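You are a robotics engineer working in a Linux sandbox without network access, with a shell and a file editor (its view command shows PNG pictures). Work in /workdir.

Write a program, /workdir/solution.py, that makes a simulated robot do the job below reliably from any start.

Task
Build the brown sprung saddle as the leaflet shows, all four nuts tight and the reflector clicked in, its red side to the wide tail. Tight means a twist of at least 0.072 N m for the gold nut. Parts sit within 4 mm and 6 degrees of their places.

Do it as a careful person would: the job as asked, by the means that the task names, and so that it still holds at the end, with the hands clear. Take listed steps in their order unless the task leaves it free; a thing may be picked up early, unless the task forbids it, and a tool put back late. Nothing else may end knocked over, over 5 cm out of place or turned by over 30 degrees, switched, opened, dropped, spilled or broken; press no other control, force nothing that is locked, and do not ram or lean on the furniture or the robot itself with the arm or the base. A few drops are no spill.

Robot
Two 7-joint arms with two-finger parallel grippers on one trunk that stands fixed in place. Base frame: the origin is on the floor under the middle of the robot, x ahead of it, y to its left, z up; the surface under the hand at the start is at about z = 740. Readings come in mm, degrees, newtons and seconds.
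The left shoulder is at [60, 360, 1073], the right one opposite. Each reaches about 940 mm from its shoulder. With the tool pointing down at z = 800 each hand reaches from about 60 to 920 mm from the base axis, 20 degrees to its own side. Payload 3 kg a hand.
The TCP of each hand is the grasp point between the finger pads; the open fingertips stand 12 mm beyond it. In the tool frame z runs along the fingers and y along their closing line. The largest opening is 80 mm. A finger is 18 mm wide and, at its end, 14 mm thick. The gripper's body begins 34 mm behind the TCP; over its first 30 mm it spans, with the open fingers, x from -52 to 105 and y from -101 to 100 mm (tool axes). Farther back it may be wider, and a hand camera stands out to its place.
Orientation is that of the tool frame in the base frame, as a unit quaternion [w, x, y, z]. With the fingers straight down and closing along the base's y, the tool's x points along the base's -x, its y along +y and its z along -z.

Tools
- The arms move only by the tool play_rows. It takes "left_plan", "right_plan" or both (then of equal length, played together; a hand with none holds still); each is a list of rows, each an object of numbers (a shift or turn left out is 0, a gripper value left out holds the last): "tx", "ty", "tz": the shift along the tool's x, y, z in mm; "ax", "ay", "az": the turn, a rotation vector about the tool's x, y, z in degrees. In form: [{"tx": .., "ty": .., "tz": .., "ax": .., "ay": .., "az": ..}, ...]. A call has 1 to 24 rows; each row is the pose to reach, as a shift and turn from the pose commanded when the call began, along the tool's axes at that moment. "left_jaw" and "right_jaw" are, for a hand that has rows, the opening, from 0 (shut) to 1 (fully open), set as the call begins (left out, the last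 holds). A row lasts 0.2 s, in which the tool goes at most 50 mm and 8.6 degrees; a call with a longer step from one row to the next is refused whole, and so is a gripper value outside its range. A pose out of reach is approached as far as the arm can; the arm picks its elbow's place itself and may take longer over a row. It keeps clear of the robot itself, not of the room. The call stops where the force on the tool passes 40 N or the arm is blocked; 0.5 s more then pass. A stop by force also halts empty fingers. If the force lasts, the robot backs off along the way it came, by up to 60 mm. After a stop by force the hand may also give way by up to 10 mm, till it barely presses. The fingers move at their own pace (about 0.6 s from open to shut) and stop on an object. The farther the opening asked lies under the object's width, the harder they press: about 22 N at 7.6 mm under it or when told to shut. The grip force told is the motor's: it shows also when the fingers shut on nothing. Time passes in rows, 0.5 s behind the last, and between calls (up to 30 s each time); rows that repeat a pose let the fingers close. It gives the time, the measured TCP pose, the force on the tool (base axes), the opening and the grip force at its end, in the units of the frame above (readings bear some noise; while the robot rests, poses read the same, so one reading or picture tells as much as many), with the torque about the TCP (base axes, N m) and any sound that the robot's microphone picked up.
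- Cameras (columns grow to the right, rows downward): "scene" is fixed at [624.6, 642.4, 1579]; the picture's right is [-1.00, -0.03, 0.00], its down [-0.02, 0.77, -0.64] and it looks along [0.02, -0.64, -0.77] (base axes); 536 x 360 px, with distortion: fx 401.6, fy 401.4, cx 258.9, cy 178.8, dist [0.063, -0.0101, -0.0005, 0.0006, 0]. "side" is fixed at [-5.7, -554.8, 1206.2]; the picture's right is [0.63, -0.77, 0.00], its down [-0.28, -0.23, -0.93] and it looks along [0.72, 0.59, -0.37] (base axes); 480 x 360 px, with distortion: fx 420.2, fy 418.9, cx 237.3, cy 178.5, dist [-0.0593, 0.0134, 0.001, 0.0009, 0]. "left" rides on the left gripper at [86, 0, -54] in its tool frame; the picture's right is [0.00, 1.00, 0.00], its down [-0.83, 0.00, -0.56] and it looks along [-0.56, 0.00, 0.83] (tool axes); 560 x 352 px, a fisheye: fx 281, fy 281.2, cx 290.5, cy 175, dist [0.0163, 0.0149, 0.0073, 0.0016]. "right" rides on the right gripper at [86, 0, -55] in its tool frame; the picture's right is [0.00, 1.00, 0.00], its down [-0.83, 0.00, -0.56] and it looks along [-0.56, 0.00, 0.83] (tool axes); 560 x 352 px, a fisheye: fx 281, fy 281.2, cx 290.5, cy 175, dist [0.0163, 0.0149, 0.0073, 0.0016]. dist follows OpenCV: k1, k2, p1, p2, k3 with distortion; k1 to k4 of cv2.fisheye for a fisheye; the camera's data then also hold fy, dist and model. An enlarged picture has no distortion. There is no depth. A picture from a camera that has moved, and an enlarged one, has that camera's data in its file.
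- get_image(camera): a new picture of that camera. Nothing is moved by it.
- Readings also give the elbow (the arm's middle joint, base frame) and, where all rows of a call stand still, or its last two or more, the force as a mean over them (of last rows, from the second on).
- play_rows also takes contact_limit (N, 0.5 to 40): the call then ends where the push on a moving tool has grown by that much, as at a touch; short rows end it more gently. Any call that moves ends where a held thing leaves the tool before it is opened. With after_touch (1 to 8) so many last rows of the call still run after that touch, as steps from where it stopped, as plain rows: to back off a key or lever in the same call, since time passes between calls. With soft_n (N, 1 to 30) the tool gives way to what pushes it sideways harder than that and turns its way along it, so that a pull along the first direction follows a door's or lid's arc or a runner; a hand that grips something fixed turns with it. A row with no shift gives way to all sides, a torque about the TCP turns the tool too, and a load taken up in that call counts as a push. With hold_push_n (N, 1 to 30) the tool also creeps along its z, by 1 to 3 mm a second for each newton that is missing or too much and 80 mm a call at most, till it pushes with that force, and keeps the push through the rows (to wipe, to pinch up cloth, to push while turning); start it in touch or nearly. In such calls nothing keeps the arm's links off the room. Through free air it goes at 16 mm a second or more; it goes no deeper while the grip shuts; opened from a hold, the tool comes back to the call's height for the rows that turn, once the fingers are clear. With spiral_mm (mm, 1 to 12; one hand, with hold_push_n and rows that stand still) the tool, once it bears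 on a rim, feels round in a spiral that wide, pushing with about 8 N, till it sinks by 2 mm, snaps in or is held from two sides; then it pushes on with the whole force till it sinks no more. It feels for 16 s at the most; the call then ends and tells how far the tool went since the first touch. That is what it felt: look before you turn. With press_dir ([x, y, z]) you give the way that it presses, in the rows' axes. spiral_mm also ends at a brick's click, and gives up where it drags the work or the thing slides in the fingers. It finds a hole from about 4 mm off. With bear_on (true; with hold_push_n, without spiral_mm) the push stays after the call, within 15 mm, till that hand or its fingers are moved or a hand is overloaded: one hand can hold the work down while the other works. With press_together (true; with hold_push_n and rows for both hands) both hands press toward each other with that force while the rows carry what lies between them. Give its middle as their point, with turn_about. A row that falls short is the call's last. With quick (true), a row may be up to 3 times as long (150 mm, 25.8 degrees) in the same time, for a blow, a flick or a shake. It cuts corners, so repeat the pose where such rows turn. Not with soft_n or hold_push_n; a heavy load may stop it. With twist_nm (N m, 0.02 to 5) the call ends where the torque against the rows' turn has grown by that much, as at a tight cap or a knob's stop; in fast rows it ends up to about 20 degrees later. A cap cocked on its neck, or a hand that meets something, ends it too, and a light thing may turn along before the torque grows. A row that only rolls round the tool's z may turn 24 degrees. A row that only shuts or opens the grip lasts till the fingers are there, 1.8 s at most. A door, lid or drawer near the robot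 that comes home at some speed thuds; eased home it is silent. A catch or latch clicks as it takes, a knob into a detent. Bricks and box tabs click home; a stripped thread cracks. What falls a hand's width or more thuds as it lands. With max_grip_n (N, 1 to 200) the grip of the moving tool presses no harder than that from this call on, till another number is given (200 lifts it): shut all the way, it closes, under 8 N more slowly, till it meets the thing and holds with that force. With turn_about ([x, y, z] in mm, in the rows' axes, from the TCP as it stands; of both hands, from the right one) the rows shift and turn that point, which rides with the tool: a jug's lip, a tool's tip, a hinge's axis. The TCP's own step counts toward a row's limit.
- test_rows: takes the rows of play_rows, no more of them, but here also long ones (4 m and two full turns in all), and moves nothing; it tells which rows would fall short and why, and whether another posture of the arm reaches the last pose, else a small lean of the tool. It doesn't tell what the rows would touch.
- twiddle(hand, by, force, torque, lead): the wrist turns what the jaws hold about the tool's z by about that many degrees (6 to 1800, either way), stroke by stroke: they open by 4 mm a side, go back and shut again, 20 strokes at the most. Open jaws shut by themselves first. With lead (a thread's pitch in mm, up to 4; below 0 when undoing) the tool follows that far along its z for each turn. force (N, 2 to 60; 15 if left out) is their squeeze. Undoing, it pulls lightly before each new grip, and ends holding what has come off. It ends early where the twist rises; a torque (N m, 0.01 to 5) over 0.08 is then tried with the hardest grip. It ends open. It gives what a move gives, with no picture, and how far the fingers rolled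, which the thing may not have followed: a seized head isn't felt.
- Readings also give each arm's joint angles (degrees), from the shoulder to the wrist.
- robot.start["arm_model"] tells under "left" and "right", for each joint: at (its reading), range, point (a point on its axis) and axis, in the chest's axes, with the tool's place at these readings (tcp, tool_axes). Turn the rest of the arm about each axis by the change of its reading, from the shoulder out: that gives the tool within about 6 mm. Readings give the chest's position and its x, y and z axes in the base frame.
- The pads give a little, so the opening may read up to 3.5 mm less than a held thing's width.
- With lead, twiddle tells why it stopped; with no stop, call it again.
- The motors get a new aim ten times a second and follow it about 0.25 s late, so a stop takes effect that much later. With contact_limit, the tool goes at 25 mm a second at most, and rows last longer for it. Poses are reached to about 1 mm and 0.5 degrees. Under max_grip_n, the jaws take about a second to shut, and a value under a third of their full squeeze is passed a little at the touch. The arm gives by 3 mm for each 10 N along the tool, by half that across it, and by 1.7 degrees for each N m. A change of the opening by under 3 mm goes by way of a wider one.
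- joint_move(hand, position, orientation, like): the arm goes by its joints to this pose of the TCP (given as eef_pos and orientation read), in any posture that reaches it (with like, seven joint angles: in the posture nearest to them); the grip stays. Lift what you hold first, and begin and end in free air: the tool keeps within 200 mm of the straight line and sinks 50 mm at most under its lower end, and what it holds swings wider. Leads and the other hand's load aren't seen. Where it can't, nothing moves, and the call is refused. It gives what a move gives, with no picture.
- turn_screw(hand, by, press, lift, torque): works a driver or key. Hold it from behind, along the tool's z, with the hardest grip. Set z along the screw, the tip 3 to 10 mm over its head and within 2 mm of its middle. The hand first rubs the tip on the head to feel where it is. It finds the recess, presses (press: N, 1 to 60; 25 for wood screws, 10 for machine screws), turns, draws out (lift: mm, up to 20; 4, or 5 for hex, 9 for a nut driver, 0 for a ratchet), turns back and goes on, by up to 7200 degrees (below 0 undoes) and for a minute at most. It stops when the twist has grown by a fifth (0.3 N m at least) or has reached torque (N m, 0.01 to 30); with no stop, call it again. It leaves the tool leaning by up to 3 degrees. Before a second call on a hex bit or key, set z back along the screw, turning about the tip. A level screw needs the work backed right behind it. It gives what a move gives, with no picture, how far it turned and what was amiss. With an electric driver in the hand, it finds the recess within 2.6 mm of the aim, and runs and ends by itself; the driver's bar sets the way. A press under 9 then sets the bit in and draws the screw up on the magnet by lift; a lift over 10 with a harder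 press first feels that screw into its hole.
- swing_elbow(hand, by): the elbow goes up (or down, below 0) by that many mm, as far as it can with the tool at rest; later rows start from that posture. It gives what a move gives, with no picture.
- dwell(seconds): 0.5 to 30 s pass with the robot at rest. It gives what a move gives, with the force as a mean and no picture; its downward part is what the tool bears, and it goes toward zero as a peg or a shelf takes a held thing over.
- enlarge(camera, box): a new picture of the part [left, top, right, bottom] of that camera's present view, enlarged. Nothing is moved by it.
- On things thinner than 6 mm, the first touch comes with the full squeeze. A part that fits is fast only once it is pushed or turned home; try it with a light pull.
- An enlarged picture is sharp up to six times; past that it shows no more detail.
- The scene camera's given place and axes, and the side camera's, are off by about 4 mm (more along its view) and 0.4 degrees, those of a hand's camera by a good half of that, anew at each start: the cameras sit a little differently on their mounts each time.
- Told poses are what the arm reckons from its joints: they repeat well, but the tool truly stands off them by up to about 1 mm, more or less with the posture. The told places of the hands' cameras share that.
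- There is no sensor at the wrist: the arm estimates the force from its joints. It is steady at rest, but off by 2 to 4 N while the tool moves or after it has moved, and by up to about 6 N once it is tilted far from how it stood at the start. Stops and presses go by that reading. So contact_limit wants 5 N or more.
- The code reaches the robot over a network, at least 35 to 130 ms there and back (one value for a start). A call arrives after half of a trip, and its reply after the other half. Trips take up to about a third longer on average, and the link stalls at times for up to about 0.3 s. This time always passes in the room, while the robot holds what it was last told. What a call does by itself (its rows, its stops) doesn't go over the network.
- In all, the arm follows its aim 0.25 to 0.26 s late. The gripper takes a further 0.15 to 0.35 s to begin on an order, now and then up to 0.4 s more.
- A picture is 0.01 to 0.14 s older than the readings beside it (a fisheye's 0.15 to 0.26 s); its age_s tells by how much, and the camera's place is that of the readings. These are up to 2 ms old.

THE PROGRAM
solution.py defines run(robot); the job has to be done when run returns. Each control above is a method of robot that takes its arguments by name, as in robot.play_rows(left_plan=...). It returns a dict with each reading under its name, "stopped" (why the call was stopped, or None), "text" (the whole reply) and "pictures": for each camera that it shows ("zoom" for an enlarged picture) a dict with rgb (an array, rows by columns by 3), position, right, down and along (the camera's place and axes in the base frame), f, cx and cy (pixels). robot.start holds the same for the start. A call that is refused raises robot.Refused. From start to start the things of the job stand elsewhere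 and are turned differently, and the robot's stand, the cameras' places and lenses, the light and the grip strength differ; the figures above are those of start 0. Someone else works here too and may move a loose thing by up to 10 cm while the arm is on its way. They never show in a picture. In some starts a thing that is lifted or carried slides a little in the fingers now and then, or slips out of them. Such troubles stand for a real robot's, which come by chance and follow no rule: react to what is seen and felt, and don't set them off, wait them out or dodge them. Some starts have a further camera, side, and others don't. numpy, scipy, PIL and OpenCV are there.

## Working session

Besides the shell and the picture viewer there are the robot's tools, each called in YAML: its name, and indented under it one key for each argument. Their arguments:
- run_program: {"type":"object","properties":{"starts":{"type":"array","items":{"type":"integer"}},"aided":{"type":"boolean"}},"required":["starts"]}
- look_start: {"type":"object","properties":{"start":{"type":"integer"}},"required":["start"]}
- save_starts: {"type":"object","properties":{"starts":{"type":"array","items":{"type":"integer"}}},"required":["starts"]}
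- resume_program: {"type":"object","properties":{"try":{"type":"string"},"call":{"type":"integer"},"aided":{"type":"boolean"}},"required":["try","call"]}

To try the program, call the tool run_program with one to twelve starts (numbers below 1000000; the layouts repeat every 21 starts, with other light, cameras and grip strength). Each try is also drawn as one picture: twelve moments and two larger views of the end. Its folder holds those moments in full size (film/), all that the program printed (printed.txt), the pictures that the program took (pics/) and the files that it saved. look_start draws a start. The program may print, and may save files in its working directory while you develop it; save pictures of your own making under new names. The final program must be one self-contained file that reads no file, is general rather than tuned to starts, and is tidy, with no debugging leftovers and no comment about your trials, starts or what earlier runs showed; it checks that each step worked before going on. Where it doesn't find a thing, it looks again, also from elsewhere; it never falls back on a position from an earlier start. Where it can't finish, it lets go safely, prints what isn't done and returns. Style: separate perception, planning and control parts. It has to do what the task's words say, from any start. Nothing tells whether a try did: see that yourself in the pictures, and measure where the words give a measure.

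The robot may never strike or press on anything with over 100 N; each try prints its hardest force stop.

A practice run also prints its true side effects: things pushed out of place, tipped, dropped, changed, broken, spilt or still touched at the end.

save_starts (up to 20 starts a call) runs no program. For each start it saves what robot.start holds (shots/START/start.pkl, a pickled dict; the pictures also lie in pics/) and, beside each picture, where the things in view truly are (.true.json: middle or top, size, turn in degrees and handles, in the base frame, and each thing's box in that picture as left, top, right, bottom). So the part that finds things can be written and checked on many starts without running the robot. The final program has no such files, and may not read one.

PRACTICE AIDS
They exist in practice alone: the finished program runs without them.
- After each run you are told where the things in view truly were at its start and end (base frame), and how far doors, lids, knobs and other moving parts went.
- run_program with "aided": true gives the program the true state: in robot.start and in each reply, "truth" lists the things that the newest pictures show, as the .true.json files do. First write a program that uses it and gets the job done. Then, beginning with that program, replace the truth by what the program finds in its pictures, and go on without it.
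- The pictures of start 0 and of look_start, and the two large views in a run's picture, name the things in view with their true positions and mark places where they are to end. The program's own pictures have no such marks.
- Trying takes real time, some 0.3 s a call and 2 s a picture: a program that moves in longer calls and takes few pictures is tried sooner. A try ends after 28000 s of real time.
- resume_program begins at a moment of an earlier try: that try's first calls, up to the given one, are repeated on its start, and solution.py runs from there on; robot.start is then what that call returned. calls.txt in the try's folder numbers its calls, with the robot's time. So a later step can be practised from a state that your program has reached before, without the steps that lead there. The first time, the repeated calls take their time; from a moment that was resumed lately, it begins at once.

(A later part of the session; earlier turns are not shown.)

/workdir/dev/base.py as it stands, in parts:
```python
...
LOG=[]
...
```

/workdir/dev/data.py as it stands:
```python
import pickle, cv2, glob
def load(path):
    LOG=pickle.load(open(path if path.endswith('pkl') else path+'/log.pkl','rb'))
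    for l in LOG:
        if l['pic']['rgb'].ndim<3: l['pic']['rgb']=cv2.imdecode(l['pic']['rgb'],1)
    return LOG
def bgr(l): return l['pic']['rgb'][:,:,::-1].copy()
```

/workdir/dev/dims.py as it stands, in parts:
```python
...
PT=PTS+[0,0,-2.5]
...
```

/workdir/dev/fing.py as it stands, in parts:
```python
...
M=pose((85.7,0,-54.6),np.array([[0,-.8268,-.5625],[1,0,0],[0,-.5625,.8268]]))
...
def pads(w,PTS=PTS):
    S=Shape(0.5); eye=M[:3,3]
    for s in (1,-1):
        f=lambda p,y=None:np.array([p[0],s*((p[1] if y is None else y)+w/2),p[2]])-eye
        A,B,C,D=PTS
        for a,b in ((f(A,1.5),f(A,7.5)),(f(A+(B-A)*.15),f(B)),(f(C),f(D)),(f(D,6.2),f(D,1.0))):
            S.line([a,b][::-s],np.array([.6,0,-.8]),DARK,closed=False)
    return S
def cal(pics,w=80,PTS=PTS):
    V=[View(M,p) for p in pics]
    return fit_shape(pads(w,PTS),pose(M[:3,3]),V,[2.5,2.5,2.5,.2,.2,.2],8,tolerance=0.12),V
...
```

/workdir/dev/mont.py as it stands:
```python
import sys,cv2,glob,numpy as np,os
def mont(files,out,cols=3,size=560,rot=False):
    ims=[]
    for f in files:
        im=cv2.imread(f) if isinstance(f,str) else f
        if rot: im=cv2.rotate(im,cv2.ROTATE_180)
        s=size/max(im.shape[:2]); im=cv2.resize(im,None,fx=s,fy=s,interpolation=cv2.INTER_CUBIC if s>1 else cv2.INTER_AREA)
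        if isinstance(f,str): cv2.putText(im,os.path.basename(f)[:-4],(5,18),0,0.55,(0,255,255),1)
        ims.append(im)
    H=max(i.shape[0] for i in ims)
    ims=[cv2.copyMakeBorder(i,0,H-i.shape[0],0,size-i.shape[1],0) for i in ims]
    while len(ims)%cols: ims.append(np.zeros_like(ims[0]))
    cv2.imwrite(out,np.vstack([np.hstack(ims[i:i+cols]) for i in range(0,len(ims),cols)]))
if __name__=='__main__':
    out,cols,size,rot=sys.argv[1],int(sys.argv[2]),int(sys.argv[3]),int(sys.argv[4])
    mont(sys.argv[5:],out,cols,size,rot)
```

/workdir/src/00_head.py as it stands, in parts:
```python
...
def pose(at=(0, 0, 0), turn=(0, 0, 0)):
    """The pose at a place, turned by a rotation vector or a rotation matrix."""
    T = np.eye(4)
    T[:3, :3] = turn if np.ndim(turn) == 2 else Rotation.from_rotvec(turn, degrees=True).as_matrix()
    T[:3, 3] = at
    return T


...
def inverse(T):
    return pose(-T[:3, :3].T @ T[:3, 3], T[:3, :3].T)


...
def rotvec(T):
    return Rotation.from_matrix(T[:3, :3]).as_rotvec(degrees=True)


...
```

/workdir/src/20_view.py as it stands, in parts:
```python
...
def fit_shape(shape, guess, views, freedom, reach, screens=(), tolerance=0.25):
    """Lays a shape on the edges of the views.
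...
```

```bash
cd /workdir && cat src/20_view.py dev/lib.py dev/fing.py dev/dims.py
```

```text
# ======================================================================================================================
# Perception
# ======================================================================================================================

class Lens:
    """A camera at one place: maps between points and pixels."""

    def __init__(self, frame, picture):
        self.frame = frame  # its axes are right, down and along
        self.eye = frame[:3, 3]
        self.f = np.array([picture["f"], picture.get("fy", picture["f"])])
        self.centre = np.array([picture["cx"], picture["cy"]]) - 0.5
        self.model, self.dist = picture.get("model"), picture.get("dist")
        self.size = np.array(picture["rgb"].shape[1::-1])

    def pixels(self, points):
        local = (np.atleast_2d(points) - self.eye) @ self.frame[:3, :3]
        k = self.dist
        if self.model == "fisheye":
            r = np.maximum(np.hypot(local[:, 0], local[:, 1]), 1e-9)
            a = np.arctan2(r, local[:, 2])
            flat = local[:, :2] * (a * np.polyval([k[3], k[2], k[1], k[0], 1], a * a) / r)[:, None]
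        else:
            flat = local[:, :2] / np.maximum(local[:, 2:], 1e-3)
            if self.model is not None:
                r2 = np.minimum((flat ** 2).sum(1, keepdims=True), 2.0)
                flat = flat * (1 + k[0] * r2 + k[1] * r2 ** 2)
        return flat * self.f + self.centre

    def covers(self, pixels, margin=2):
        return ((pixels >= margin) & (pixels <= self.size - 1 - margin)).all(-1)


class View(Lens):
    """A picture with its camera, and with the shapes that are known to stand in the way."""

    def __init__(self, frame, picture, screens=()):
        super().__init__(frame, picture)
        self.picture, self.rgb, self.screens = picture, picture["rgb"], list(screens)
        self._blurred = {}

    def moved(self, T):
        """The same view, told in another frame."""
        view = View(T @ self.frame, self.picture, [(shape, T @ at) for shape, at in self.screens])
        view._blurred = self._blurred
        return view

    def sees(self, points, screens=()):
        seen = self.covers(self.pixels(points))
        for shape, at in self.screens + list(screens):
            back = inverse(at)
            seen[seen] = ~shape.hides(carry(back, points[seen]), carry(back, self.eye))
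        return seen

    def sample(self, pixels, blur):
        """The colours at a two-dimensional array of pixels."""
        blur = round(2 ** (round(2 * np.log2(blur)) / 2), 2)
        if blur not in self._blurred:
            self._blurred[blur] = cv2.GaussianBlur(self.rgb.astype(np.float32), (0, 0), blur)
        return cv2.remap(self._blurred[blur], pixels.astype(np.float32), None, cv2.INTER_LINEAR,
                         borderMode=cv2.BORDER_REPLICATE)


def yellowness(rgb):
    warm = np.minimum(rgb[..., 0], rgb[..., 1])
    return (warm - rgb[..., 2]) / (warm + rgb[..., 2] + 20.0)


def redness(rgb):
    cool = np.maximum(rgb[..., 1], rgb[..., 2])
    return (rgb[..., 0] - cool) / (rgb[..., 0] + cool + 20.0)


class EdgeScan:
    """The edges that one view shows along short lines across a shape's contour."""

    HALF = 20  # samples to each side

    def __init__(self, shape, at, view, reach, screens):
        points, tangents, normals, kinds = shape.contour(carry(inverse(at), view.eye))
        points, tangents, normals = carry(at, points), tangents @ at[:3, :3].T, normals @ at[:3, :3].T
        seen = view.sees(points, screens) if len(points) else np.zeros(0, bool)
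        points, tangents, normals, kinds = points[seen], tangents[seen], normals[seen], kinds[seen]
        self.count = len(points)
        if not self.count:
            return
        self.pixels = pixels = view.pixels(points)
        run = unit(view.pixels(points + 0.1 * tangents) - pixels)
        out = (view.pixels(points + 0.1 * normals) - pixels) / 0.1
        across = run[:, ::-1] * [1, -1]
        scale = (across * out).sum(1)
        self.across = across = across * np.sign(scale)[:, None]
        self.scale = np.maximum(np.abs(scale), 1e-3)
        self.step = max(reach * np.median(self.scale) / self.HALF, 0.6)
        self.slopes = np.c_[normals, np.radians(np.cross(points - at[:3, 3], normals))]  # mm outward per mm or degree
        self.strength, self.offset = self._edges(view, pixels, run, across, kinds, shape.spacing)

    def _edges(self, view, pixels, run, across, kinds, spacing):
        """For each sample of each line: how clear an edge peaks there, and its exact offset in mm."""
        steps = np.arange(-self.HALF - 2, self.HALF + 3)
        lines = pixels[:, None] + across[:, None] * (steps * self.step)[:, None]
        blur = max(0.7 * self.step, 0.8)
        aside = run[:, None] * np.clip(0.35 * spacing * np.median(self.scale), 1.0, 4.0)
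        strips = [view.sample(lines + k * aside, blur) for k in (-1, 0, 1)]
        rgb = sum(strips) / 3
        gain = 1.25 * np.hypot(blur, 1.0) / self.step

        def rise(values):
            return (values[:, 2:] - values[:, :-2]) * gain

        light = rise(np.log(rgb + 15))
        askew = np.abs(np.log((strips[2] + 15) / (strips[0] + 15))[:, 1:-1]).mean(2)
        askew *= gain * self.step / np.linalg.norm(aside[0, 0])
        contrast = np.choose(kinds[:, None], [np.sqrt((light ** 2).mean(2)) / 0.07, -rise(yellowness(rgb)) / 0.12,
                                              light.mean(2) / 0.12, -rise(redness(rgb)) / 0.12, -light.mean(2) / 0.07])
        before, here, after = contrast[:, :-2], contrast[:, 1:-1], contrast[:, 2:]
        peak = (here > before) & (here >= after) & (here > 0) & view.covers(lines[:, 2:-2], 0)
        straight = np.where(kinds[:, None] == ANY, 1 / (1 + (askew[:, 1:-1] / (0.07 * np.abs(here) + 1e-6)) ** 4), 1)
        strength = peak * straight * here ** 2 / (1 + here ** 2) * (0.8 + 0.2 * np.minimum(here / 8, 1))
        fine = np.where(peak, 0.5 * (before - after) / np.minimum(before - 2 * here + after, -1e-9), 0)
        return strength, (steps[2:-2] + fine) * self.step / self.scale[:, None]

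    def reward(self):
        """For each sample of each line, how much better than by chance an edge would lie there."""
        spread = np.zeros_like(self.strength)
        for k in range(-3, 4):
            spread = np.maximum(spread, np.roll(np.pad(self.strength, ((0, 0), (3, 3))), k, 1)[:, 3:-3] * np.exp(-k * k / 4))
        return np.pad(spread - spread.mean(1, keepdims=True), ((0, 0), (1, 1)))

    def nearest(self, expected, tolerance):
        """For each line, the offset of the likeliest edge near the expected one, and its weight."""
        width = np.maximum(tolerance, 0.8 / self.scale)[:, None]
        weights = self.strength * np.exp(-0.5 * ((self.offset - expected[:, None]) / width) ** 2)
        best, rows = weights.argmax(1), np.arange(self.count)
        return self.offset[rows, best], weights[rows, best]


class Fit:
    """A pose found for a shape, with the share of its contour that the pictures bear out."""

    def __init__(self, at, support, count):
        self.at, self.support, self.count = at, support, count


def nudged(at, delta):
    return pose(at[:3, 3] + delta[:3], pose(turn=delta[3:])[:3, :3] @ at[:3, :3])


def search_shift(scans, freedom, drift):
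    """The shift and turn, within about its freedom, that lays the contours best on the scans' edges."""
    random = np.random.default_rng(0)
    reward = np.vstack([scan.reward() for scan in scans]).astype(np.float32)
    slopes = np.vstack([scan.slopes * (scan.scale / scan.step)[:, None] for scan in scans]).astype(np.float32)
    chosen = random.permutation(len(reward))[:400]
    reward, slopes = reward[chosen], slopes[chosen]
    rows = np.arange(len(reward)) * reward.shape[1]
    kept, noise = np.zeros((1, 6)), random.standard_normal((1500, 6)) * freedom
    for _ in range(7):
        tries = np.vstack([kept, kept[random.integers(len(kept), size=len(noise))] + noise])
        index = np.clip(np.rint(tries.astype(np.float32) @ slopes.T) + EdgeScan.HALF + 1, 0, reward.shape[1] - 1)
        gain = reward.ravel()[index.astype(np.int32) + rows].mean(1) - drift(tries)
        kept = tries[np.argsort(-gain)[:25]]
        noise = random.standard_normal((500, 6)) * np.abs(noise).mean(0) * 0.7
    return kept[0]


def fit_shape(shape, guess, views, freedom, reach, screens=(), tolerance=0.25):
    """Lays a shape on the edges of the views.

    freedom gives how far the guess may be off, along and about the base axes; reach is how far its contour may be off.
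    """
    freedom = np.maximum(np.asarray(freedom, float), 1e-4)
    at, first_reach = guess, reach

    def scanned(width):
        return [scan for scan in (EdgeScan(shape, at, view, width, screens) for view in views) if scan.count]

    def strayed():
        return np.r_[at[:3, 3] - guess[:3, 3], rotvec(at @ inverse(guess))]

    while reach > 5 * tolerance:
        scans, so_far = scanned(reach), strayed()
        if not scans:
            return Fit(guess, 0.0, 0)
        at = nudged(at, search_shift(scans, freedom * (reach / first_reach) ** 0.7,
                                     lambda tries: 0.003 * (((tries + so_far) / freedom) ** 2).sum(1)))
        reach /= 2.2
    for width in (2.5 * tolerance, 1.5 * tolerance, tolerance):
        scans = scanned(6 * tolerance)
        if not scans:
            return Fit(guess, 0.0, 0)
        slopes, so_far, delta = np.vstack([scan.slopes for scan in scans]), strayed(), np.zeros(6)
        for _ in range(4):
            offsets, weights = np.hstack([scan.nearest(scan.slopes @ delta, width) for scan in scans])
            weighted = slopes * weights[:, None] / (3 * tolerance) ** 2
            delta = np.linalg.solve(weighted.T @ slopes + np.diag(freedom ** -2.0),
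                                    weighted.T @ offsets - so_far / freedom ** 2)
        at = nudged(at, delta)
    return Fit(at, float(weights.mean()), len(weights))


import glob,sys,os
sys.path.insert(0,os.path.dirname(__file__))
for _f in sorted(glob.glob('/workdir/src/*.py')): exec(compile(open(_f).read(),_f,'exec'))
from mont import mont
from data import load
np.set_printoptions(precision=2,suppress=True,linewidth=170)
def told(pic): return pose(pic['position'],np.c_[pic['right'],pic['down'],pic['along']])
def overlay(view,items,screens=(),scale=1):
    im=cv2.resize(view.rgb[:,:,::-1],None,fx=scale,fy=scale,interpolation=cv2.INTER_CUBIC)
    for shape,at in items:
        P,_,_,K=shape.contour(carry(inverse(at),view.eye))
        if not len(P): continue
        P=carry(at,P); s=view.sees(P,screens)
        for (u,v),k in zip((view.pixels(P[s])+.5)*scale-.5,K[s]):
            cv2.circle(im,(int(u*16),int(v*16)),14,[(0,255,0),(255,0,255),(0,255,255),(255,255,0),(0,0,255)][k],-1,cv2.LINE_AA,4)
    return im
import sys; sys.path.insert(0,'dev')
from lib import *
import pickle
M=pose((85.7,0,-54.6),np.array([[0,-.8268,-.5625],[1,0,0],[0,-.5625,.8268]]))
PTS=np.array([[9.12,8.15,12.81],[9.91,8.03,-2.55],[9.94,6.69,-2.81],[-6.79,6.72,-2.77]])-[1.55,0,0]
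def pads(w,PTS=PTS):
    S=Shape(0.5); eye=M[:3,3]
    for s in (1,-1):
        f=lambda p,y=None:np.array([p[0],s*((p[1] if y is None else y)+w/2),p[2]])-eye
        A,B,C,D=PTS
        for a,b in ((f(A,1.5),f(A,7.5)),(f(A+(B-A)*.15),f(B)),(f(C),f(D)),(f(D,6.2),f(D,1.0))):
            S.line([a,b][::-s],np.array([.6,0,-.8]),DARK,closed=False)
    return S
def cal(pics,w=80,PTS=PTS):
    V=[View(M,p) for p in pics]
    return fit_shape(pads(w,PTS),pose(M[:3,3]),V,[2.5,2.5,2.5,.2,.2,.2],8,tolerance=0.12),V
if __name__=='__main__':
    ims=[]
    for f in sorted(glob.glob('runs/007*/log.pkl')):
        LOG=load(f)
        for h in ('left','right'):
            g=lambda *ts:[l['pic'] for l in LOG if l['tag'] in ts and l['hand']==h]
            o=[]
            for ts,w in ((('fingerL','fingerR'),80),(('fingers',),80),(('shut',),0),(('surveyA','surveyB','surveyC'),80)):
                r,V=cal(g(*ts),w); o.append(f"{r.at[:3,3]-M[:3,3]} {rotvec(r.at)} {r.support:.2f}")
                if len(ims)<3: ims.append(overlay(V[0],[(pads(w),r.at)]))
            print(f[5:16],h,*o,sep='\n    ')
    mont(ims,'view/a.png',3,520)
import sys; sys.path.insert(0,'dev')
from fing import *
from scipy.spatial import cKDTree
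from scipy.optimize import least_squares
PT=PTS+[0,0,-2.5]
_c={}
def dataset(pattern,PT=PT):
    out=[]
    for f in sorted(glob.glob(pattern)):
        LOG=load(f+'/log.pkl'); mounts={}
        for h in ('left','right'):
            r,_=cal([l['pic'] for l in LOG if l['tag'] in ('fingerL','fingerR') and l['hand']==h],80,PT+[2.5,0,-1.5])
            r,_=(fit_shape(pads(80,PT),r.at@pose((2.5,0,-1.5)),_,[2.5,2.5,2.5,.2,.2,.2],1.0,tolerance=.12),_)
            F=r.at@pose(-M[:3,3]); mounts[h]=inverse(F)@M
            assert r.support>.7,(f,h,r.support)
        for l in LOG:
            l['tool']=told(l['pic'])@inverse(M); l['view']=View(l['tool']@mounts[l['hand']],l['pic']); l['run']=f
        out+=LOG
    return out
def groups(D,name):
    G={}
    for l in D:
        if l['tag'].startswith(name): G.setdefault((l['run'],l['tag'][:-2]),[]).append(l)
    out=[]
    for k,ls in G.items():
        c=[t for l in ls for t in (l['truth'] or []) if t['name']==k[1].split('#')[0] and np.linalg.norm(np.array(t['centre'])-ls[0]['aim'])<3]
        if c: out.append((ls,c[0]))
    return out
def fit_dims(build,p0,cases,rounds=3,tol=.3,free=6):
    p=np.array(p0,float); ats=[a for _,a in cases]
    for _ in range(rounds):
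        S=build(*p); meas=[]
        for (V,_),a in zip(cases,ats):
            m=[]
            for v in V:
                sc=EdgeScan(S,a,v,2.0,())
                if not sc.count: continue
                o,w=sc.nearest(np.zeros(sc.count),tol); k=w>.3
                m.append((v,sc.pixels[k]+sc.across[k]*(o*sc.scale)[k,None],sc.across[k],sc.scale[k],w[k]))
            meas.append(m)
        def one(S,a,m):
            o=[]
            for v,px,ac,s,w in m:
                P,T,N,K=S.contour(carry(inverse(a),v.eye)); q=v.pixels(carry(a,P)); n=v.pixels(carry(a,P+.1*N))-q; t=unit(v.pixels(carry(a,P+.1*T))-q)
                n=unit(n-t*(n*t).sum(1,keepdims=True))
                i=cKDTree(np.c_[q,n*8]).query(np.c_[px,ac*8])[1]
                o.append(np.clip(((px-q[i])*n[i]).sum(1)/s,-1,1)*np.sqrt(w))
            return np.hstack(o)
        Ss=[build(*(p+.03*e)) for e in np.eye(len(p))]
        H=np.eye(len(p))*.5; g=np.zeros(len(p)); keep=[]; rr=[]
        for a,m in zip(ats,meas):
            r=one(S,a,m); J=np.array([(one(s,a,m)-r)/.03 for s in Ss]).T; B=np.array([(one(S,nudged(a,.03*e),m)-r)/.03 for e in np.eye(6)]).T
            ok=(np.abs(J).max(1)<15)&(np.abs(B).max(1)<3); J,B,r=J[ok],B[ok],r[ok]
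            Bi=np.linalg.inv(B.T@B+np.eye(6)*.02)@B.T; H+=J.T@J-J.T@B@Bi@J; g+=J.T@r-J.T@B@Bi@r; keep.append((Bi,J,r)); rr.append(r)
        dp=-np.linalg.solve(H,g); p=p+dp
        ats=[nudged(a,-Bi@(r+J@dp)) for a,(Bi,J,r) in zip(ats,keep)]
        print('dims',p,'rms',np.hstack(rr).std().round(3))
    return p,ats
def cap(R,rs,rh,t,ch):
    S=Shape(1.5).body(lathe([(R,6-t),(R,6-ch),(R-ch,6)]),YELLOW,ANY).body(lathe([(rs,-6),(rs,6-t)]),YELLOW,-1)
    return S.line(ring(rh,6,20),UP).line(ring(rh,-6,20)[::-1],-UP)
def nut(rf,tf,rc,hc,af,rh,top):
    S=Shape(.8).body(lathe([(rf,-4),(rf,-4+tf),(rc,-4+hc)],24),YELLOW,-1)
    S.body(np.vstack([ring(af/np.sqrt(3),z,6) for z in (-3.5,top)]),YELLOW,ANY)
    return S.line(ring(rh,top,20),UP)
if __name__=='__main__':
    D=dataset('runs/007*'); ims=[]
    for name,build,p0 in (('large',cap,[21,14,4.7,7,.8]),('small',cap,[16.5,10,4.7,7,.8]),('gold',nut,[8.5,.7,6.5,1.8,13,4,4])):
        cases=[];TT=[]
        for ls,t in groups(D,name):
            V=[l['view'] for l in ls]; g=pose(t['centre'],(0,0,t['yaw'] if name=='gold' else 0))
            fr=[3,3,3,20,20,0] if name!='gold' else [2,2,2,1,1,15]
            r=fit_shape(build(*p0),g,V,fr,10 if name!='gold' else 5); r=fit_shape(build(*p0),r.at,V,np.array(fr)/2,4)
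            if r.support>.4: cases.append((V,r.at)); TT.append(t)
            else: print('poor',t,r.support)
        p,ats=fit_dims(build,p0,cases,4)
        for (V,_),a,t in zip(cases,ats,TT):
            r=fit_shape(build(*p),a,V,[1,1,1,2,2,2 if name=='gold' else 0],1.5)
            print(name,r.at[:3,3]-t['centre'],round(angle(r.at[:3,2],UP),1),t['tilt'],round(r.support,2),round(wrapped(heading(r.at[:3,0])-t['yaw'],60),1))
        for k in (0,1): ims.append(overlay(cases[k][0][0],[(build(*p),ats[k])],scale=2)[260:860,260:860])
    mont(ims,'view/a.png',3,480)
```

```bash
cd /workdir && cat dev/base.py dev/collect.py dev/data.py dev/mont.py; cat shots/0/*.true.json | head -c 3000; ls shots/0 shots/0/pics
```

```text
import numpy as np, cv2, pickle
from scipy.spatial.transform import Rotation as Rot

def quat_R(q):
    return Rot.from_quat([q[1], q[2], q[3], q[0]]).as_matrix()
def R_quat(R):
    q = Rot.from_matrix(R).as_quat()
    return [float(q[3]), float(q[0]), float(q[1]), float(q[2])]
DOWN = np.array([[-1.,0,0],[0,1,0],[0,0,-1]])
def Rz(d): return Rot.from_euler('z', d, degrees=True).as_matrix()
def Ry(d): return Rot.from_euler('y', d, degrees=True).as_matrix()
def Rx(d): return Rot.from_euler('x', d, degrees=True).as_matrix()

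class Arm:
    def __init__(s, robot, hand):
        s.robot=robot; s.hand=hand
        s.last=robot.start
        s.p=np.array(robot.start[hand+'_eef_pos'],float); s.R=quat_R(robot.start[hand+'_orientation'])
    def sync(s, r):
        s.last=r
        s.p=np.array(r[s.hand+'_eef_pos'],float); s.R=quat_R(r[s.hand+'_orientation'])
    def rows(s,p,R,step=45,astep=8,nmin=1):
        d=s.R.T@(np.array(p,float)-s.p); rv=Rot.from_matrix(s.R.T@R).as_rotvec(degrees=True)
        n=max(nmin,int(np.ceil(np.linalg.norm(d)/step)),int(np.ceil(np.linalg.norm(rv)/astep)))
        return [dict(zip(('tx','ty','tz','ax','ay','az'),map(float,np.r_[d,rv]*(i+1)/n))) for i in range(n)]
    def go(s,p,R=None,jaw=None,step=45,**kw):
        R=s.R if R is None else R
        for _ in range(4):
            rows=s.rows(p,R,step)
            a={s.hand+'_plan':rows[:24]}
            if jaw is not None: a[s.hand+'_jaw']=jaw
            r=s.robot.play_rows(**a,**kw); s.sync(r)
            if len(rows)<=24 or r['stopped']: break
        return r

def project(pic, P):
    P=np.atleast_2d(np.asarray(P,float))-pic['position']
    c=np.c_[P@pic['right'],P@pic['down'],P@pic['along']]
    fy=pic.get('fy',pic['f'])
    m=pic.get('model')
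    if m=='fisheye':
        r=np.hypot(c[:,0],c[:,1]); th=np.arctan2(r,c[:,2]); k=pic['dist']
        td=th*(1+k[0]*th**2+k[1]*th**4+k[2]*th**6+k[3]*th**8)
        x=c[:,0]*td/np.maximum(r,1e-9); y=c[:,1]*td/np.maximum(r,1e-9)
    else:
        x=c[:,0]/c[:,2]; y=c[:,1]/c[:,2]
        if m=='radial':
            k=pic['dist']; r2=x*x+y*y; g=1+k[0]*r2+k[1]*r2**2+k[4]*r2**3
            x,y=x*g+2*k[2]*x*y+k[3]*(r2+2*x*x), y*g+k[2]*(r2+2*y*y)+2*k[3]*x*y
    return np.c_[pic['cx']+pic['f']*x,pic['cy']+fy*y]

def zoom_at(robot,cam,pic,P,rad):
    uv=project(pic,P)[0]; d=np.linalg.norm(np.array(P)-pic['position']); h=max(pic['f']*rad/d,10)
    H,W=pic['rgb'].shape[:2]
    box=[max(0,uv[0]-h),max(0,uv[1]-h),min(W,uv[0]+h),min(H,uv[1]+h)]
    r=robot.enlarge(camera=cam,box=[int(round(b)) for b in box])
    print(P,box,r['text'],r['pictures']['zoom']['rgb'].shape, r['pictures']['zoom']['f'])
    return r['pictures']['zoom']

LOG=[]
def snap(robot,hand,tag,P=None,rad=None,box=None,cam=None):
    cam=cam or hand
    if P is None and box is None:
        r=robot.get_image(camera=cam); pic=r['pictures'][cam]
    else:
        if box is None:
            r=robot.get_image(camera=cam); pic=r['pictures'][cam]
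            uv=project(pic,P)[0]; d=np.linalg.norm(np.array(P)-pic['position']); h=max(pic['f']*rad/d,10)
            H,W=pic['rgb'].shape[:2]
            box=[int(round(b)) for b in (max(0,uv[0]-h),max(0,uv[1]-h),min(W,uv[0]+h),min(H,uv[1]+h))]
        r=robot.enlarge(camera=cam,box=box); pic=r['pictures']['zoom']
    LOG.append(dict(tag=tag,hand=hand,pic=pic,r={k:v for k,v in r.items() if k!='pictures'},box=box))
    return pic
def dump(name='log.pkl'):
    pickle.dump(LOG,open(name,'wb'))

np.set_printoptions(precision=1,suppress=True,linewidth=160)
def say(tag,r,hand):
    extra=[l for l in r['text'].split('\n') if not l.startswith(('left_','right_','chest','time','left joints','right joints'))]
    print(tag,'t',r.get('time'),r.get(hand+'_eef_pos'),'F',r.get(hand+'_contact_force'),'T',r.get(hand+'_torque'),'w',r.get(hand+'_gripper_width'),'g',r.get(hand+'_grip_force'),[e[:230] for e in extra])
def truth(robot,name=None,cam='scene'):
    r=robot.get_image(camera=cam)
    T=[t for t in r['truth'] if name is None or name in t['name']]
    for t in T: print('   ',t['name'],t['centre'],t['yaw'],t['tilt'],t['foot_top_z'],{k:v for k,v in t.items() if k not in('name','centre','yaw','tilt','foot_top_z','size')} or '')
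    return T
def jaw(A,v,n=5,**kw):
    r=A.robot.play_rows(**{A.hand+'_plan':[{}]*n,A.hand+'_jaw':v},**kw); A.last=r; return r
def goc(A,p,R=None,**kw):
    """go, keeping the commanded pose as the reference"""
    R=A.R if R is None else R
    r=A.go(p,R,**kw)
    return r

def ray(pic,uv):
    uv=np.atleast_2d(np.asarray(uv,float))
    assert pic.get('model') is None
    d=np.c_[(uv[:,0]-pic['cx'])/pic['f'],(uv[:,1]-pic['cy'])/pic['f'],np.ones(len(uv))]
    return d@np.array([pic['right'],pic['down'],pic['along']])
def hit(pic,uv,p0,n):
    d=ray(pic,uv); n=np.asarray(n,float)
    t=((np.asarray(p0,float)-pic['position'])@n)/(d@n)
    return pic['position']+d*t[:,None]

Z=lambda p,z:np.array([p[0],p[1],z],float)
def pose(yaw,lean=0): return Rz(yaw)@DOWN@Ry(-lean)
def pick(A,src,zg,R,ztop=950,open_=0.8,**kw):
    h=A.hand
    if A.p[2]<ztop-1: A.go(Z(A.p,ztop))
    A.go(Z(src,ztop),R,jaw=open_); A.go(Z(src,zg+25),R); say('down',A.go(Z(src,zg),R,step=10),h)
    say('grip',jaw(A,0,**kw),h)
    A.go(Z(src,zg+20),R,step=10); A.go(Z(src,ztop),R)

NOMC=np.array([85.6,0,-54.5]); NA=np.array([[0,1,0],[-0.826,0,-0.564],[-0.564,0,0.826]])
def vgo(A,p,R,jaw=None,settle=1):
    for _ in range(4):
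        rows=A.rows(p,R,48,8.4)
        last=len(rows)+settle<=24
        if last: rows=rows+[rows[-1]]*settle
        a={A.hand+'_plan':rows[:24]}
        if jaw is not None: a[A.hand+'_jaw']=jaw
        r=A.robot.play_rows(**a); A.sync(r)
        if last or r['stopped']: break
    return r
def zsnap(robot,A,tag,P,rad):
    fake=dict(position=A.p+A.R@NOMC,right=A.R@NA[0],down=A.R@NA[1],along=A.R@NA[2],f=281.,cx=290.5,cy=175.,dist=[.0163,.0149,.0073,.0016],model='fisheye')
    uv=project(fake,P)[0]; h=max(281*rad/np.linalg.norm(np.array(P)-fake['position']),40)
    box=[int(round(b)) for b in (max(0,uv[0]-h),max(0,uv[1]-h),min(560,uv[0]+h),min(352,uv[1]+h))]
    if box[2]-box[0]<20 or box[3]-box[1]<20: return
    shot(robot,A,tag,box)
def shot(robot,A,tag,box=None):
    r=robot.enlarge(camera=A.hand,box=box) if box else robot.get_image(camera=A.hand)
    pic=dict(r['pictures']['zoom' if box else A.hand])
    LOG.append(dict(tag=tag,hand=A.hand,pic=pic,pose=(A.p,A.R),w=A.last[A.hand+'_gripper_width'],truth=r.get('truth'),box=box))
def run(robot):
    arms={'left':Arm(robot,'left'),'right':Arm(robot,'right')}
    T=robot.start['truth']
    c=np.array([t['centre'] for t in T if t['name']=='brown saddle'][0]); c[2]=0
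    park={'left':[400,450,1100],'right':[400,-450,1100]}
    vgo(arms['right'],park['right'],DOWN,settle=0)
    for h,s in (('left',1),('right',-1)):
        A=arms[h]; S=np.array([60,360*s,0])
        def lim(p,reach=770):
            d=(np.array(p,float)-S)*[1,1,0]; n=np.linalg.norm(d)
            return np.array(p,float)-d*max(0,1-reach/n)
        vgo(A,c+[-170,s*230,1040],DOWN,jaw=1); shot(robot,A,'surveyA'); shot(robot,A,'surveyAz',[130,0,450,270]); shot(robot,A,'fingers',[140,220,440,352])
        vgo(A,lim(c+[40,s*230,1040]),DOWN); shot(robot,A,'surveyB'); shot(robot,A,'surveyBz',[130,0,450,270])
        vgo(A,c+[-230,s*300,900],DOWN,jaw=0,settle=3); shot(robot,A,'shut',[235,230,345,340])
        vgo(A,c+[-230,s*300,900],DOWN,jaw=1,settle=5); shot(robot,A,'fingerL',[140,230,250,340]); shot(robot,A,'fingerR',[330,230,440,340])
        vgo(A,c+[-230,s*300,1000],DOWN,settle=0)
        vgo(A,c+[-200,s*40,1040],DOWN); shot(robot,A,'surveyC')
        for k,d in enumerate(([-50,60,990],[-50,-60,990])):
            vgo(A,lim(c+d),DOWN); zsnap(robot,A,f'saddle{k}',c+[-20,0,865],105)
        vgo(A,lim(c+[0,s*20,990]),pose(-s*70)); zsnap(robot,A,'saddle2',c+[-20,0,865],105)
        vgo(A,lim(c+[60,s*260,1020]),pose(-s*70)); shot(robot,A,'surveyD')
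        T=robot.get_image(camera='scene')['truth']+robot.start['truth']
        seen=[]
        for t in T:
            P=np.array(t['centre']); n=t['name']
            if 'saddle' in n or any(n==m and np.linalg.norm(P-q)<8 for m,q in seen): continue
            seen.append((n,P))
            side=1 if P[1]-c[1]>0 else -1
            if side!=s or ('nut' in n and sum(m==n for m,q in seen)>2): continue
            away=np.degrees(np.arctan2(c[1]-P[1],c[0]-P[0]))
            yaw=float(np.clip(away,-75,75)) if np.linalg.norm((P-c)[:2])<230 else 0
            for k,dy in enumerate((60,-60)):
                vgo(A,lim(Z(P,930)+Rz(yaw)@[-20,dy,0]),pose(yaw)); zsnap(robot,A,f'{n}#{len(seen)}#{k}',P,100 if 'rail' in n else 50)
                if LOG[-1]['tag'].startswith(n): LOG[-1]['aim']=P
        vgo(A,Z(A.p,1000),A.R,settle=0); vgo(A,park[h],DOWN,settle=0)
    for l in LOG: l['pic']['rgb']=cv2.imencode('.png',l['pic']['rgb'])[1]
    dump()
import pickle, cv2, glob
def load(path):
    LOG=pickle.load(open(path if path.endswith('pkl') else path+'/log.pkl','rb'))
    for l in LOG:
        if l['pic']['rgb'].ndim<3: l['pic']['rgb']=cv2.imdecode(l['pic']['rgb'],1)
    return LOG
def bgr(l): return l['pic']['rgb'][:,:,::-1].copy()
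import sys,cv2,glob,numpy as np,os
def mont(files,out,cols=3,size=560,rot=False):
    ims=[]
    for f in files:
        im=cv2.imread(f) if isinstance(f,str) else f
        if rot: im=cv2.rotate(im,cv2.ROTATE_180)
        s=size/max(im.shape[:2]); im=cv2.resize(im,None,fx=s,fy=s,interpolation=cv2.INTER_CUBIC if s>1 else cv2.INTER_AREA)
        if isinstance(f,str): cv2.putText(im,os.path.basename(f)[:-4],(5,18),0,0.55,(0,255,255),1)
        ims.append(im)
    H=max(i.shape[0] for i in ims)
    ims=[cv2.copyMakeBorder(i,0,H-i.shape[0],0,size-i.shape[1],0) for i in ims]
    while len(ims)%cols: ims.append(np.zeros_like(ims[0]))
    cv2.imwrite(out,np.vstack([np.hstack(ims[i:i+cols]) for i in range(0,len(ims),cols)]))
if __name__=='__main__':
    out,cols,size,rot=sys.argv[1],int(sys.argv[2]),int(sys.argv[3]),int(sys.argv[4])
    mont(sys.argv[5:],out,cols,size,rot)
shots/0:
pics
start.pkl

shots/0/pics:
000_left.json
000_left.png
000_left.true.json
000_right.json
000_right.png
000_right.true.json
000_scene.json
000_scene.png
000_scene.true.json
000_side.json
000_side.png
000_side.true.jsoncat: 'shots/0/*.true.json': No such file or directory
```

View /workdir/start0/pics/000_scene.png

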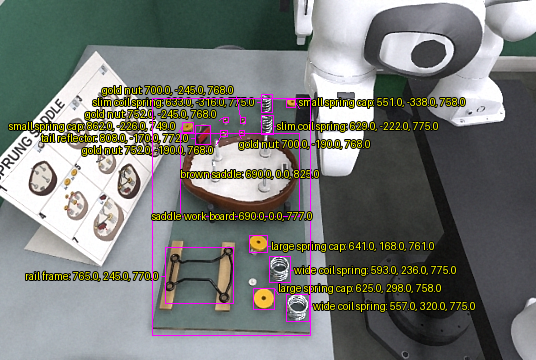

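```bash
cd /workdir && python3 -c "
import json
for t in json.load(open('shots/0/pics/000_scene.true.json')): print(t)
" | cut -c1-330; python3 dev/mont.py view/a.png 2 720 0 shots/0/pics/000_scene.png shots/0/pics/000_side.png shots/0/pics/000_left.png shots/0/pics/000_right.png; cat runs/007_start1/calls.txt | head -20
```

```text
time_s
things
1 1.2 s play_rows
2 2.7 s play_rows
3 2.8 s get_image
4 2.8 s enlarge
5 2.9 s enlarge
6 4.6 s play_rows
7 4.7 s get_image
8 4.8 s enlarge
9 7.3 s play_rows
10 7.4 s enlarge
11 9.1 s play_rows
12 9.2 s enlarge
13 9.2 s enlarge
14 10.4 s play_rows
15 12.5 s play_rows
16 12.5 s get_image
17 14.1 s play_rows
18 14.2 s enlarge
19 15.7 s play_rows
20 15.7 s enlarge
```

View /workdir/view/a.png

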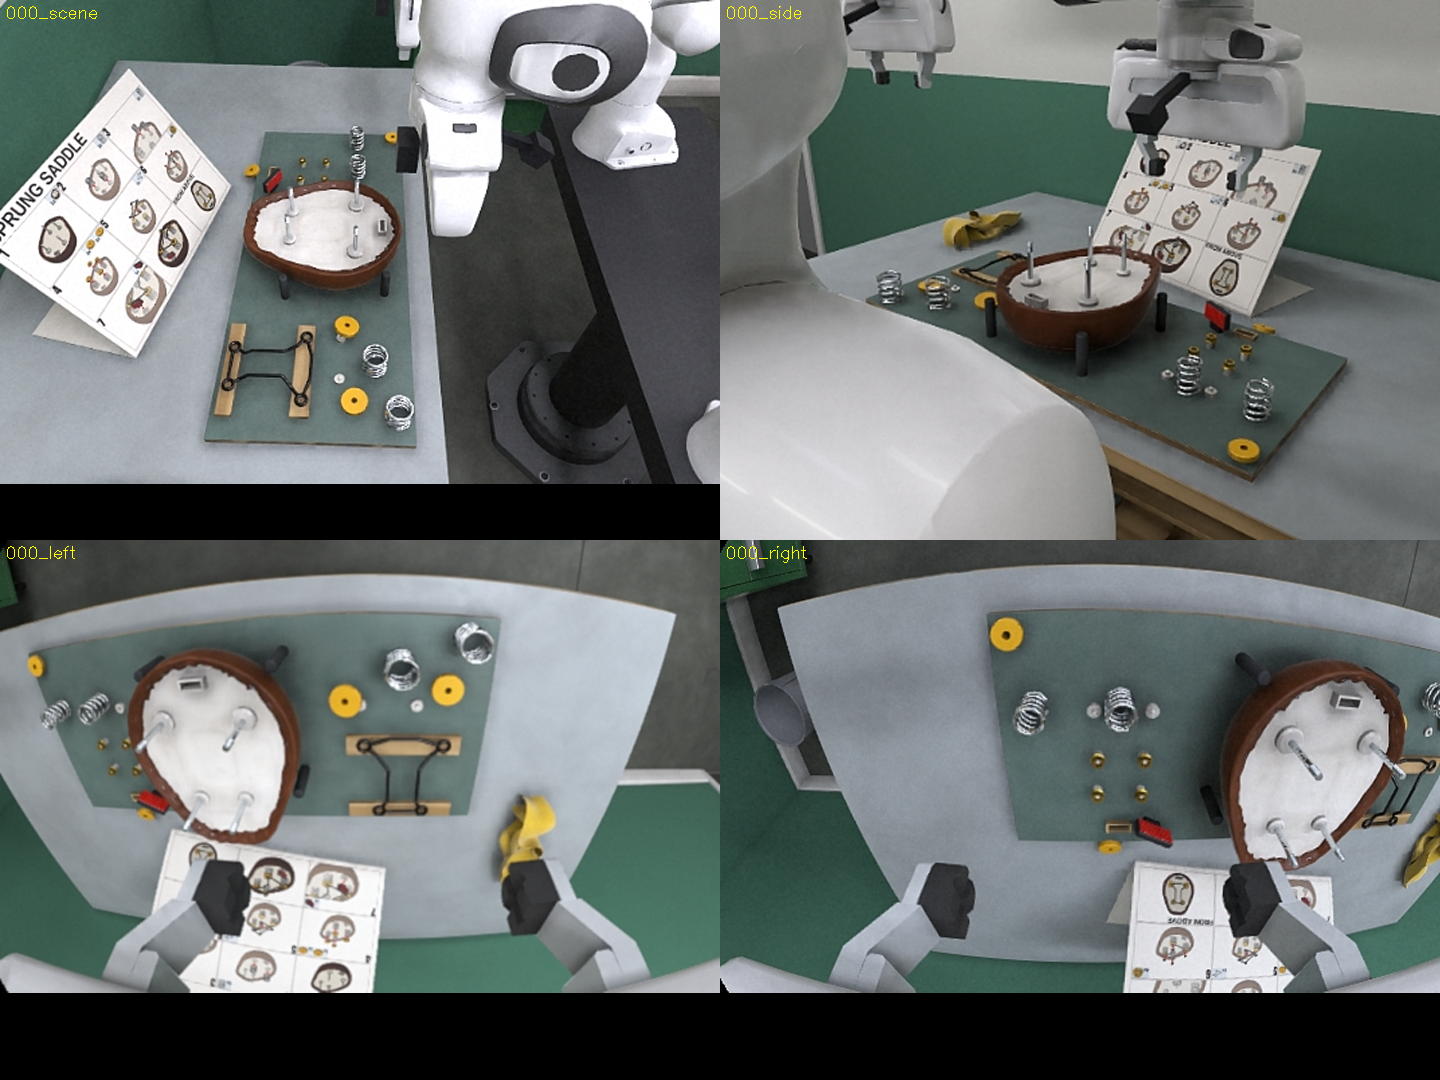

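```bash
cd /workdir && sed -i 's/^PT=PTS+\[0,0,-2.5\]/PT=PTS+[2.5,0,-4.0]/' dev/dims.py && python3 - <<'E'
import re
s=open('dev/dims.py').read()
s=s.replace("""            r,_=cal([l['pic'] for l in LOG if l['tag'] in ('fingerL','fingerR') and l['hand']==h],80,PT+[2.5,0,-1.5])
            r,_=(fit_shape(pads(80,PT),r.at@pose((2.5,0,-1.5)),_,[2.5,2.5,2.5,.2,.2,.2],1.0,tolerance=.12),_)
""","""            r,_=cal([l['pic'] for l in LOG if l['tag'] in ('fingerL','fingerR','fingers') and l['hand']==h],80,PT)
""")
s=s.replace("mounts[h]=inverse(F)@M","mounts[h]=inverse(F)@M; print(f,h,mounts[h][:3,3]-M[:3,3],rotvec(F))")
open('dev/dims.py','w').write(s)
E
time python3 dev/dims.py
```

```text
runs/007_start1 left [ 0.81 -0.9  -3.88] [-0.07  0.11  0.01]
runs/007_start1 right [-0.32 -1.4   2.47] [ 0.05  0.08 -0.09]
runs/007_start15 left [-1.03  1.18 -0.17] [ 0.16  0.1  -0.11]
runs/007_start15 right [ 1.49 -1.83 -6.17] [ 0.03  0.09 -0.03]
runs/007_start2 left [-1.77 -1.46 -0.03] [-0.2   0.11  0.07]
runs/007_start2 right [-3.12 -0.2   4.81] [ 0.17  0.09 -0.11]
dims [21.04 14.    4.56  7.2   0.82] rms 0.131
dims [21.09 14.    4.5   7.29  0.84] rms 0.125
dims [21.14 14.    4.48  7.34  0.88] rms 0.121
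dims [21.18 14.    4.47  7.34  0.9 ] rms 0.118
large [-0.43 -1.07 -1.72] 2.2 0 0.46 -29.7
large [-0.12 -0.27 -0.42] 1.4 0 0.62 -0.3
large [ 0.55 -0.68  0.87] 33.0 33 0.79 -1.0
large [-0.22 -0.98 -1.64] 1.9 0 0.68 -14.5
large [-0.16  0.22 -0.56] 16.0 15 0.51 -19.6
large [ 0.38  0.09 -0.76] 1.7 0 0.69 0.9
dims [16.58 10.09  4.65  7.11  0.83] rms 0.138
dims [16.64 10.16  4.61  7.24  0.86] rms 0.138
dims [16.68 10.2   4.56  7.36  0.88] rms 0.138
dims [16.74 10.23  4.52  7.41  0.9 ] rms 0.135
small [ 1.86  2.32 -1.27] 44.8 49 0.53 10.6
small [0.44 1.02 0.11] 5.1 0 0.52 9.0
small [ 2.97  1.87 -0.38] 33.8 35 0.57 0.9
small [2.21 0.95 0.72] 4.0 0 0.54 -27.9
small [ 0.07 -0.4   1.38] 35.2 36 0.63 4.1
small [-0.63 -1.43  2.01] 23.7 20 0.57 15.5
poor {'name': 'gold nut', 'centre': [650.0, -290.0, 768.0], 'size': [17.0, 17.0, 8.0], 'yaw': -90.0, 'tilt': 0, 'foot_top_z': [764.0, 772.0]} 0.3967902902775751
dims [ 8.62  0.66  6.5   1.8  13.06  4.09  3.75] rms 0.13
dims [ 8.67  0.64  6.5   1.8  13.09  4.16  3.66] rms 0.128
dims [ 8.69  0.67  6.5   1.8  13.1   4.21  3.64] rms 0.129
dims [ 8.7   0.67  6.5   1.8  13.1   4.24  3.62] rms 0.128
gold [ 0.93  0.85 -0.37] 0.9 0 0.57 29.4
gold [1.37 1.23 0.32] 2.1 0 0.49 29.4
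gold [2.05 0.81 0.5 ] 0.2 0 0.61 29.3
gold [ 0.06 -0.13  0.88] 2.3 0 0.4 -7.3
gold [ 0.15 -0.04  0.62] 0.7 0 0.6 -29.8
real	0m20.580s
user	0m23.042s
sys	0m0.966s
```

```bash
cd /workdir && wc -l runs/00[456]*/calls.txt && tail -5 runs/006_start5/calls.txt && cut -c1-260 runs/006_start5/printed.txt | tail -60; ls runs/006_start5 runs/006_start5/film
```

```text
  45 runs/004_start5/calls.txt
 117 runs/005_start5/calls.txt
 123 runs/006_start5/calls.txt
 285 total
119 209.1 s enlarge
120 212.0 s play_rows
121 212.1 s enlarge
122 216.4 s play_rows
123 216.4 s enlarge
down t 7.1 [480.1, 209.0, 794.3] F [-0.5, -1.6, 1.1] T [0.16, -0.04, -0.01] w 64.1 g 0.0 []
grip t 9.1 [480.1, 208.7, 794.4] F [0.0, -1.6, 0.9] T [0.13, 0.04, -0.1] w 41.7 g 37.9 []
    wide coil spring [522.0, 407.0, 775.0] 151.0 0 [752.0, 798.0] 
    wide coil spring [480.0, 104.0, 930.0] 69.0 0 [907.0, 953.0] 
touch t 17.2 [480.1, 104.9, 872.5] F [-1.0, 0.4, 2.9] T [0.09, 0.12, -0.01] w 41.7 g 37.8 ["stopped in row 6 (left hand): the force on the tool changed by as much as was asked; the commanded pose now lies on the row's line, as far along as the tool got"]
    wide coil spring [522.0, 407.0, 775.0] 151.0 0 [752.0, 798.0] 
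    wide coil spring [480.0, 104.0, 853.0] 69.0 0 [830.0, 876.0] 
down t 25.8 [521.7, 407.3, 794.5] F [0.5, 1.0, 2.1] T [-0.13, -0.06, -0.29] w 63.6 g 0.0 []
grip t 27.8 [521.7, 406.5, 795.1] F [-0.8, -0.3, 2.8] T [-0.07, -0.1, -0.3] w 42.0 g 38.1 []
    wide coil spring [482.0, -6.0, 932.0] 150.0 0 [909.0, 955.0] 
    wide coil spring [480.0, 104.0, 853.0] 69.0 0 [830.0, 876.0] 
touch t 35.5 [480.1, -4.8, 872.8] F [0.0, -0.2, 0.2] T [-0.13, -0.05, 0.01] w 42.0 g 38.1 ["stopped in row 6 (left hand): the force on the tool changed by as much as was asked; the commanded pose now lies on the row's line, as far along as the tool got"]
    wide coil spring [480.0, -5.0, 853.0] 150.0 0 [830.0, 876.0] 
    wide coil spring [480.0, 104.0, 853.0] 69.0 0 [830.0, 876.0] 
down t 46.3 [490.3, -99.8, 794.8] F [1.6, -0.4, 2.7] T [-0.02, 0.15, 0.21] w 64.1 g 0.1 []
grip t 48.4 [490.3, -99.9, 794.7] F [1.9, -0.3, 2.2] T [0.01, 0.19, 0.23] w 32.8 g 38.1 []
    slim coil spring [493.0, -292.0, 775.0] 36.0 0 [752.0, 798.0] 
    slim coil spring [596.0, 84.0, 932.0] 73.0 1 [908.0, 955.0] 
touch t 56.9 [597.5, 82.3, 872.5] F [-0.2, -1.5, 2.4] T [-0.13, -0.02, 0.13] w 32.8 g 38.1 ["stopped in row 6 (right hand): the force on the tool changed by as much as was asked; the commanded pose now lies on the row's line, as far along as the tool got"]
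    slim coil spring [493.0, -292.0, 775.0] 36.0 0 [752.0, 798.0] 
    slim coil spring [597.0, 83.0, 853.0] 73.0 0 [830.0, 876.0] 
down t 64.7 [492.7, -292.3, 795.5] F [-0.2, -1.2, 1.2] T [0.15, 0.01, 0.17] w 63.8 g 0.1 []
grip t 66.8 [492.8, -292.3, 795.5] F [1.0, 0.2, 1.0] T [0.08, 0.16, 0.06] w 33.3 g 37.7 []
    slim coil spring [597.0, 18.0, 929.0] 36.0 0 [906.0, 952.0] 
    slim coil spring [597.0, 83.0, 853.0] 73.0 0 [830.0, 876.0] 
touch t 74.2 [596.9, 17.3, 873.5] F [1.0, -0.3, 3.6] T [0.05, 0.01, 0.1] w 33.3 g 38.2 ["stopped in row 6 (right hand): the force on the tool changed by as much as was asked; the commanded pose now lies on the row's line, as far along as the tool got"]
    slim coil spring [597.0, 17.0, 853.0] 36.0 0 [830.0, 876.0] 
    slim coil spring [597.0, 83.0, 853.0] 73.0 0 [830.0, 876.0] 
down t 81.9 [618.1, -254.2, 765.0] F [0.4, 0.9, 3.1] T [0.02, 0.06, 0.12] w 64.4 g 0.1 []
grip t 83.8 [618.3, -254.1, 764.6] F [0.5, 0.2, 2.3] T [0.05, 0.11, 0.07] w 31.9 g 38.4 []
    small spring cap [358.0, 95.0, 746.0] -160.0 0 [740.0, 752.0] 
    small spring cap [598.0, 17.0, 930.0] 105.0 1 [924.0, 937.0] 
spiral t 108.4 [603.5, 14.9, 887.6] F [-2.0, -0.9, 9.7] T [-0.06, 0.02, 0.2] w 31.9 g 38.3 ['the right tool went since the first touch: [6.0, -2.0, -0.5]']
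touch t 109.5 [603.2, 14.9, 888.2] F [0.3, -0.6, 4.3] T [0.1, 0.03, 0.14] w 31.9 g 37.9 ["stopped in row 3 (right hand): the force on the tool changed by as much as was asked; the commanded pose now lies on the row's line, as far along as the tool got"]
    small spring cap [358.0, 95.0, 746.0] -160.0 0 [740.0, 752.0] 
    small spring cap [603.0, 15.0, 877.0] 106.0 0 [871.0, 883.0] 
down t 120.3 [359.3, 95.6, 754.0] F [0.9, 0.1, 4.8] T [0.23, 0.03, -0.1] w 64.1 g 0.1 []
grip t 122.4 [358.8, 95.5, 754.2] F [1.4, 0.4, 6.1] T [0.12, 0.1, -0.05] w 33.3 g 38.0 []
    small spring cap [596.0, 82.0, 927.0] -161.0 0 [921.0, 933.0] 
    small spring cap [603.0, 15.0, 877.0] 106.0 0 [871.0, 883.0] 
spiral t 132.7 [592.7, 83.6, 904.9] F [-1.7, 0.9, 2.7] T [-0.13, -0.17, -0.22] w 33.3 g 38.0 ['the left tool went since the first touch: [-4.0, 0.1, -5.9]', 'stopped in row 3 (left hand): it sank and bears again, or is held from two sides; the commanded pose i
touch t 133.6 [593.1, 83.3, 904.5] F [-1.3, 0.2, 1.7] T [-0.17, -0.04, -0.18] w 33.3 g 38.1 ["stopped in row 2 (left hand): the force on the tool changed by as much as was asked; the commanded pose now lies on the row's line, as far along as the tool got"]
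    small spring cap [534.0, 85.0, 836.0] -25.0 180 [830.0, 842.0] 
    small spring cap [601.0, 15.0, 877.0] 106.0 0 [871.0, 883.0] 
down t 141.7 [409.2, 385.1, 765.1] F [-1.0, -0.6, 0.9] T [-0.09, -0.12, -0.03] w 64.1 g 0.0 []
grip t 143.7 [409.3, 385.2, 765.2] F [-1.4, -0.4, 1.3] T [-0.12, -0.15, -0.02] w 41.7 g 37.5 []
    large spring cap [483.0, -4.0, 928.0] -55.0 1 [921.0, 934.0] 
    large spring cap [500.0, 310.0, 764.0] -90.0 0 [758.0, 770.0] 
spiral t 166.0 [482.3, -1.0, 888.2] F [0.5, 0.8, 0.5] T [0.13, -0.03, -0.18] w 41.7 g 38.0 ['the left tool went since the first touch: [2.8, 5.2, -21.4]', 'stopped in row 3 (left hand): it sank and bears again, or is held from two sides; the commanded pose is 
touch t 167.0 [482.3, -1.0, 888.2] F [0.6, 0.2, 0.5] T [0.13, -0.01, -0.19] w 41.7 g 38.0 ["stopped in row 2 (left hand): the force on the tool changed by as much as was asked; the commanded pose now lies on the row's line, as far along as the tool got"]
    large spring cap [484.0, -1.0, 877.0] -56.0 0 [871.0, 883.0] 
    large spring cap [500.0, 310.0, 764.0] -90.0 0 [758.0, 770.0] 
down t 175.9 [499.9, 310.1, 768.3] F [1.5, -1.3, 0.3] T [0.21, -0.01, -0.17] w 63.6 g 0.0 []
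grip t 177.8 [499.9, 310.3, 768.2] F [0.8, -0.9, 0.4] T [0.18, -0.1, -0.13] w 41.7 g 38.0 []
    large spring cap [484.0, -1.0, 877.0] -56.0 0 [871.0, 883.0] 
    large spring cap [480.0, 104.0, 931.0] -90.0 1 [925.0, 937.0] 
spiral t 200.4 [482.1, 105.9, 907.1] F [-0.2, 0.6, 8.4] T [0.21, -0.14, -0.04] w 41.7 g 37.9 ['the left tool went since the first touch: [1.3, 0.4, 0.0]']
touch t 201.3 [482.2, 105.6, 907.2] F [-1.5, -1.1, 0.1] T [0.13, 0.0, -0.11] w 41.7 g 37.6 ["stopped in row 2 (left hand): the force on the tool changed by as much as was asked; the commanded pose now lies on the row's line, as far along as the tool got"]
    large spring cap [484.0, -1.0, 877.0] -56.0 0 [871.0, 883.0] 
    large spring cap [429.0, 88.0, 846.0] -18.0 180 [840.0, 852.0] 
runs/006_start5:
calls.txt
film
film.png
log.pkl
pics
printed.txt
solution.py

runs/006_start5/film:
00_0s.png
01_11s.png
02_29s.png
03_41s.png
04_54s.png
05_72s.png
06_84s.png
07_115s.png
08_133s.png
09_149s.png
10_200s.png
11_216s.png
```

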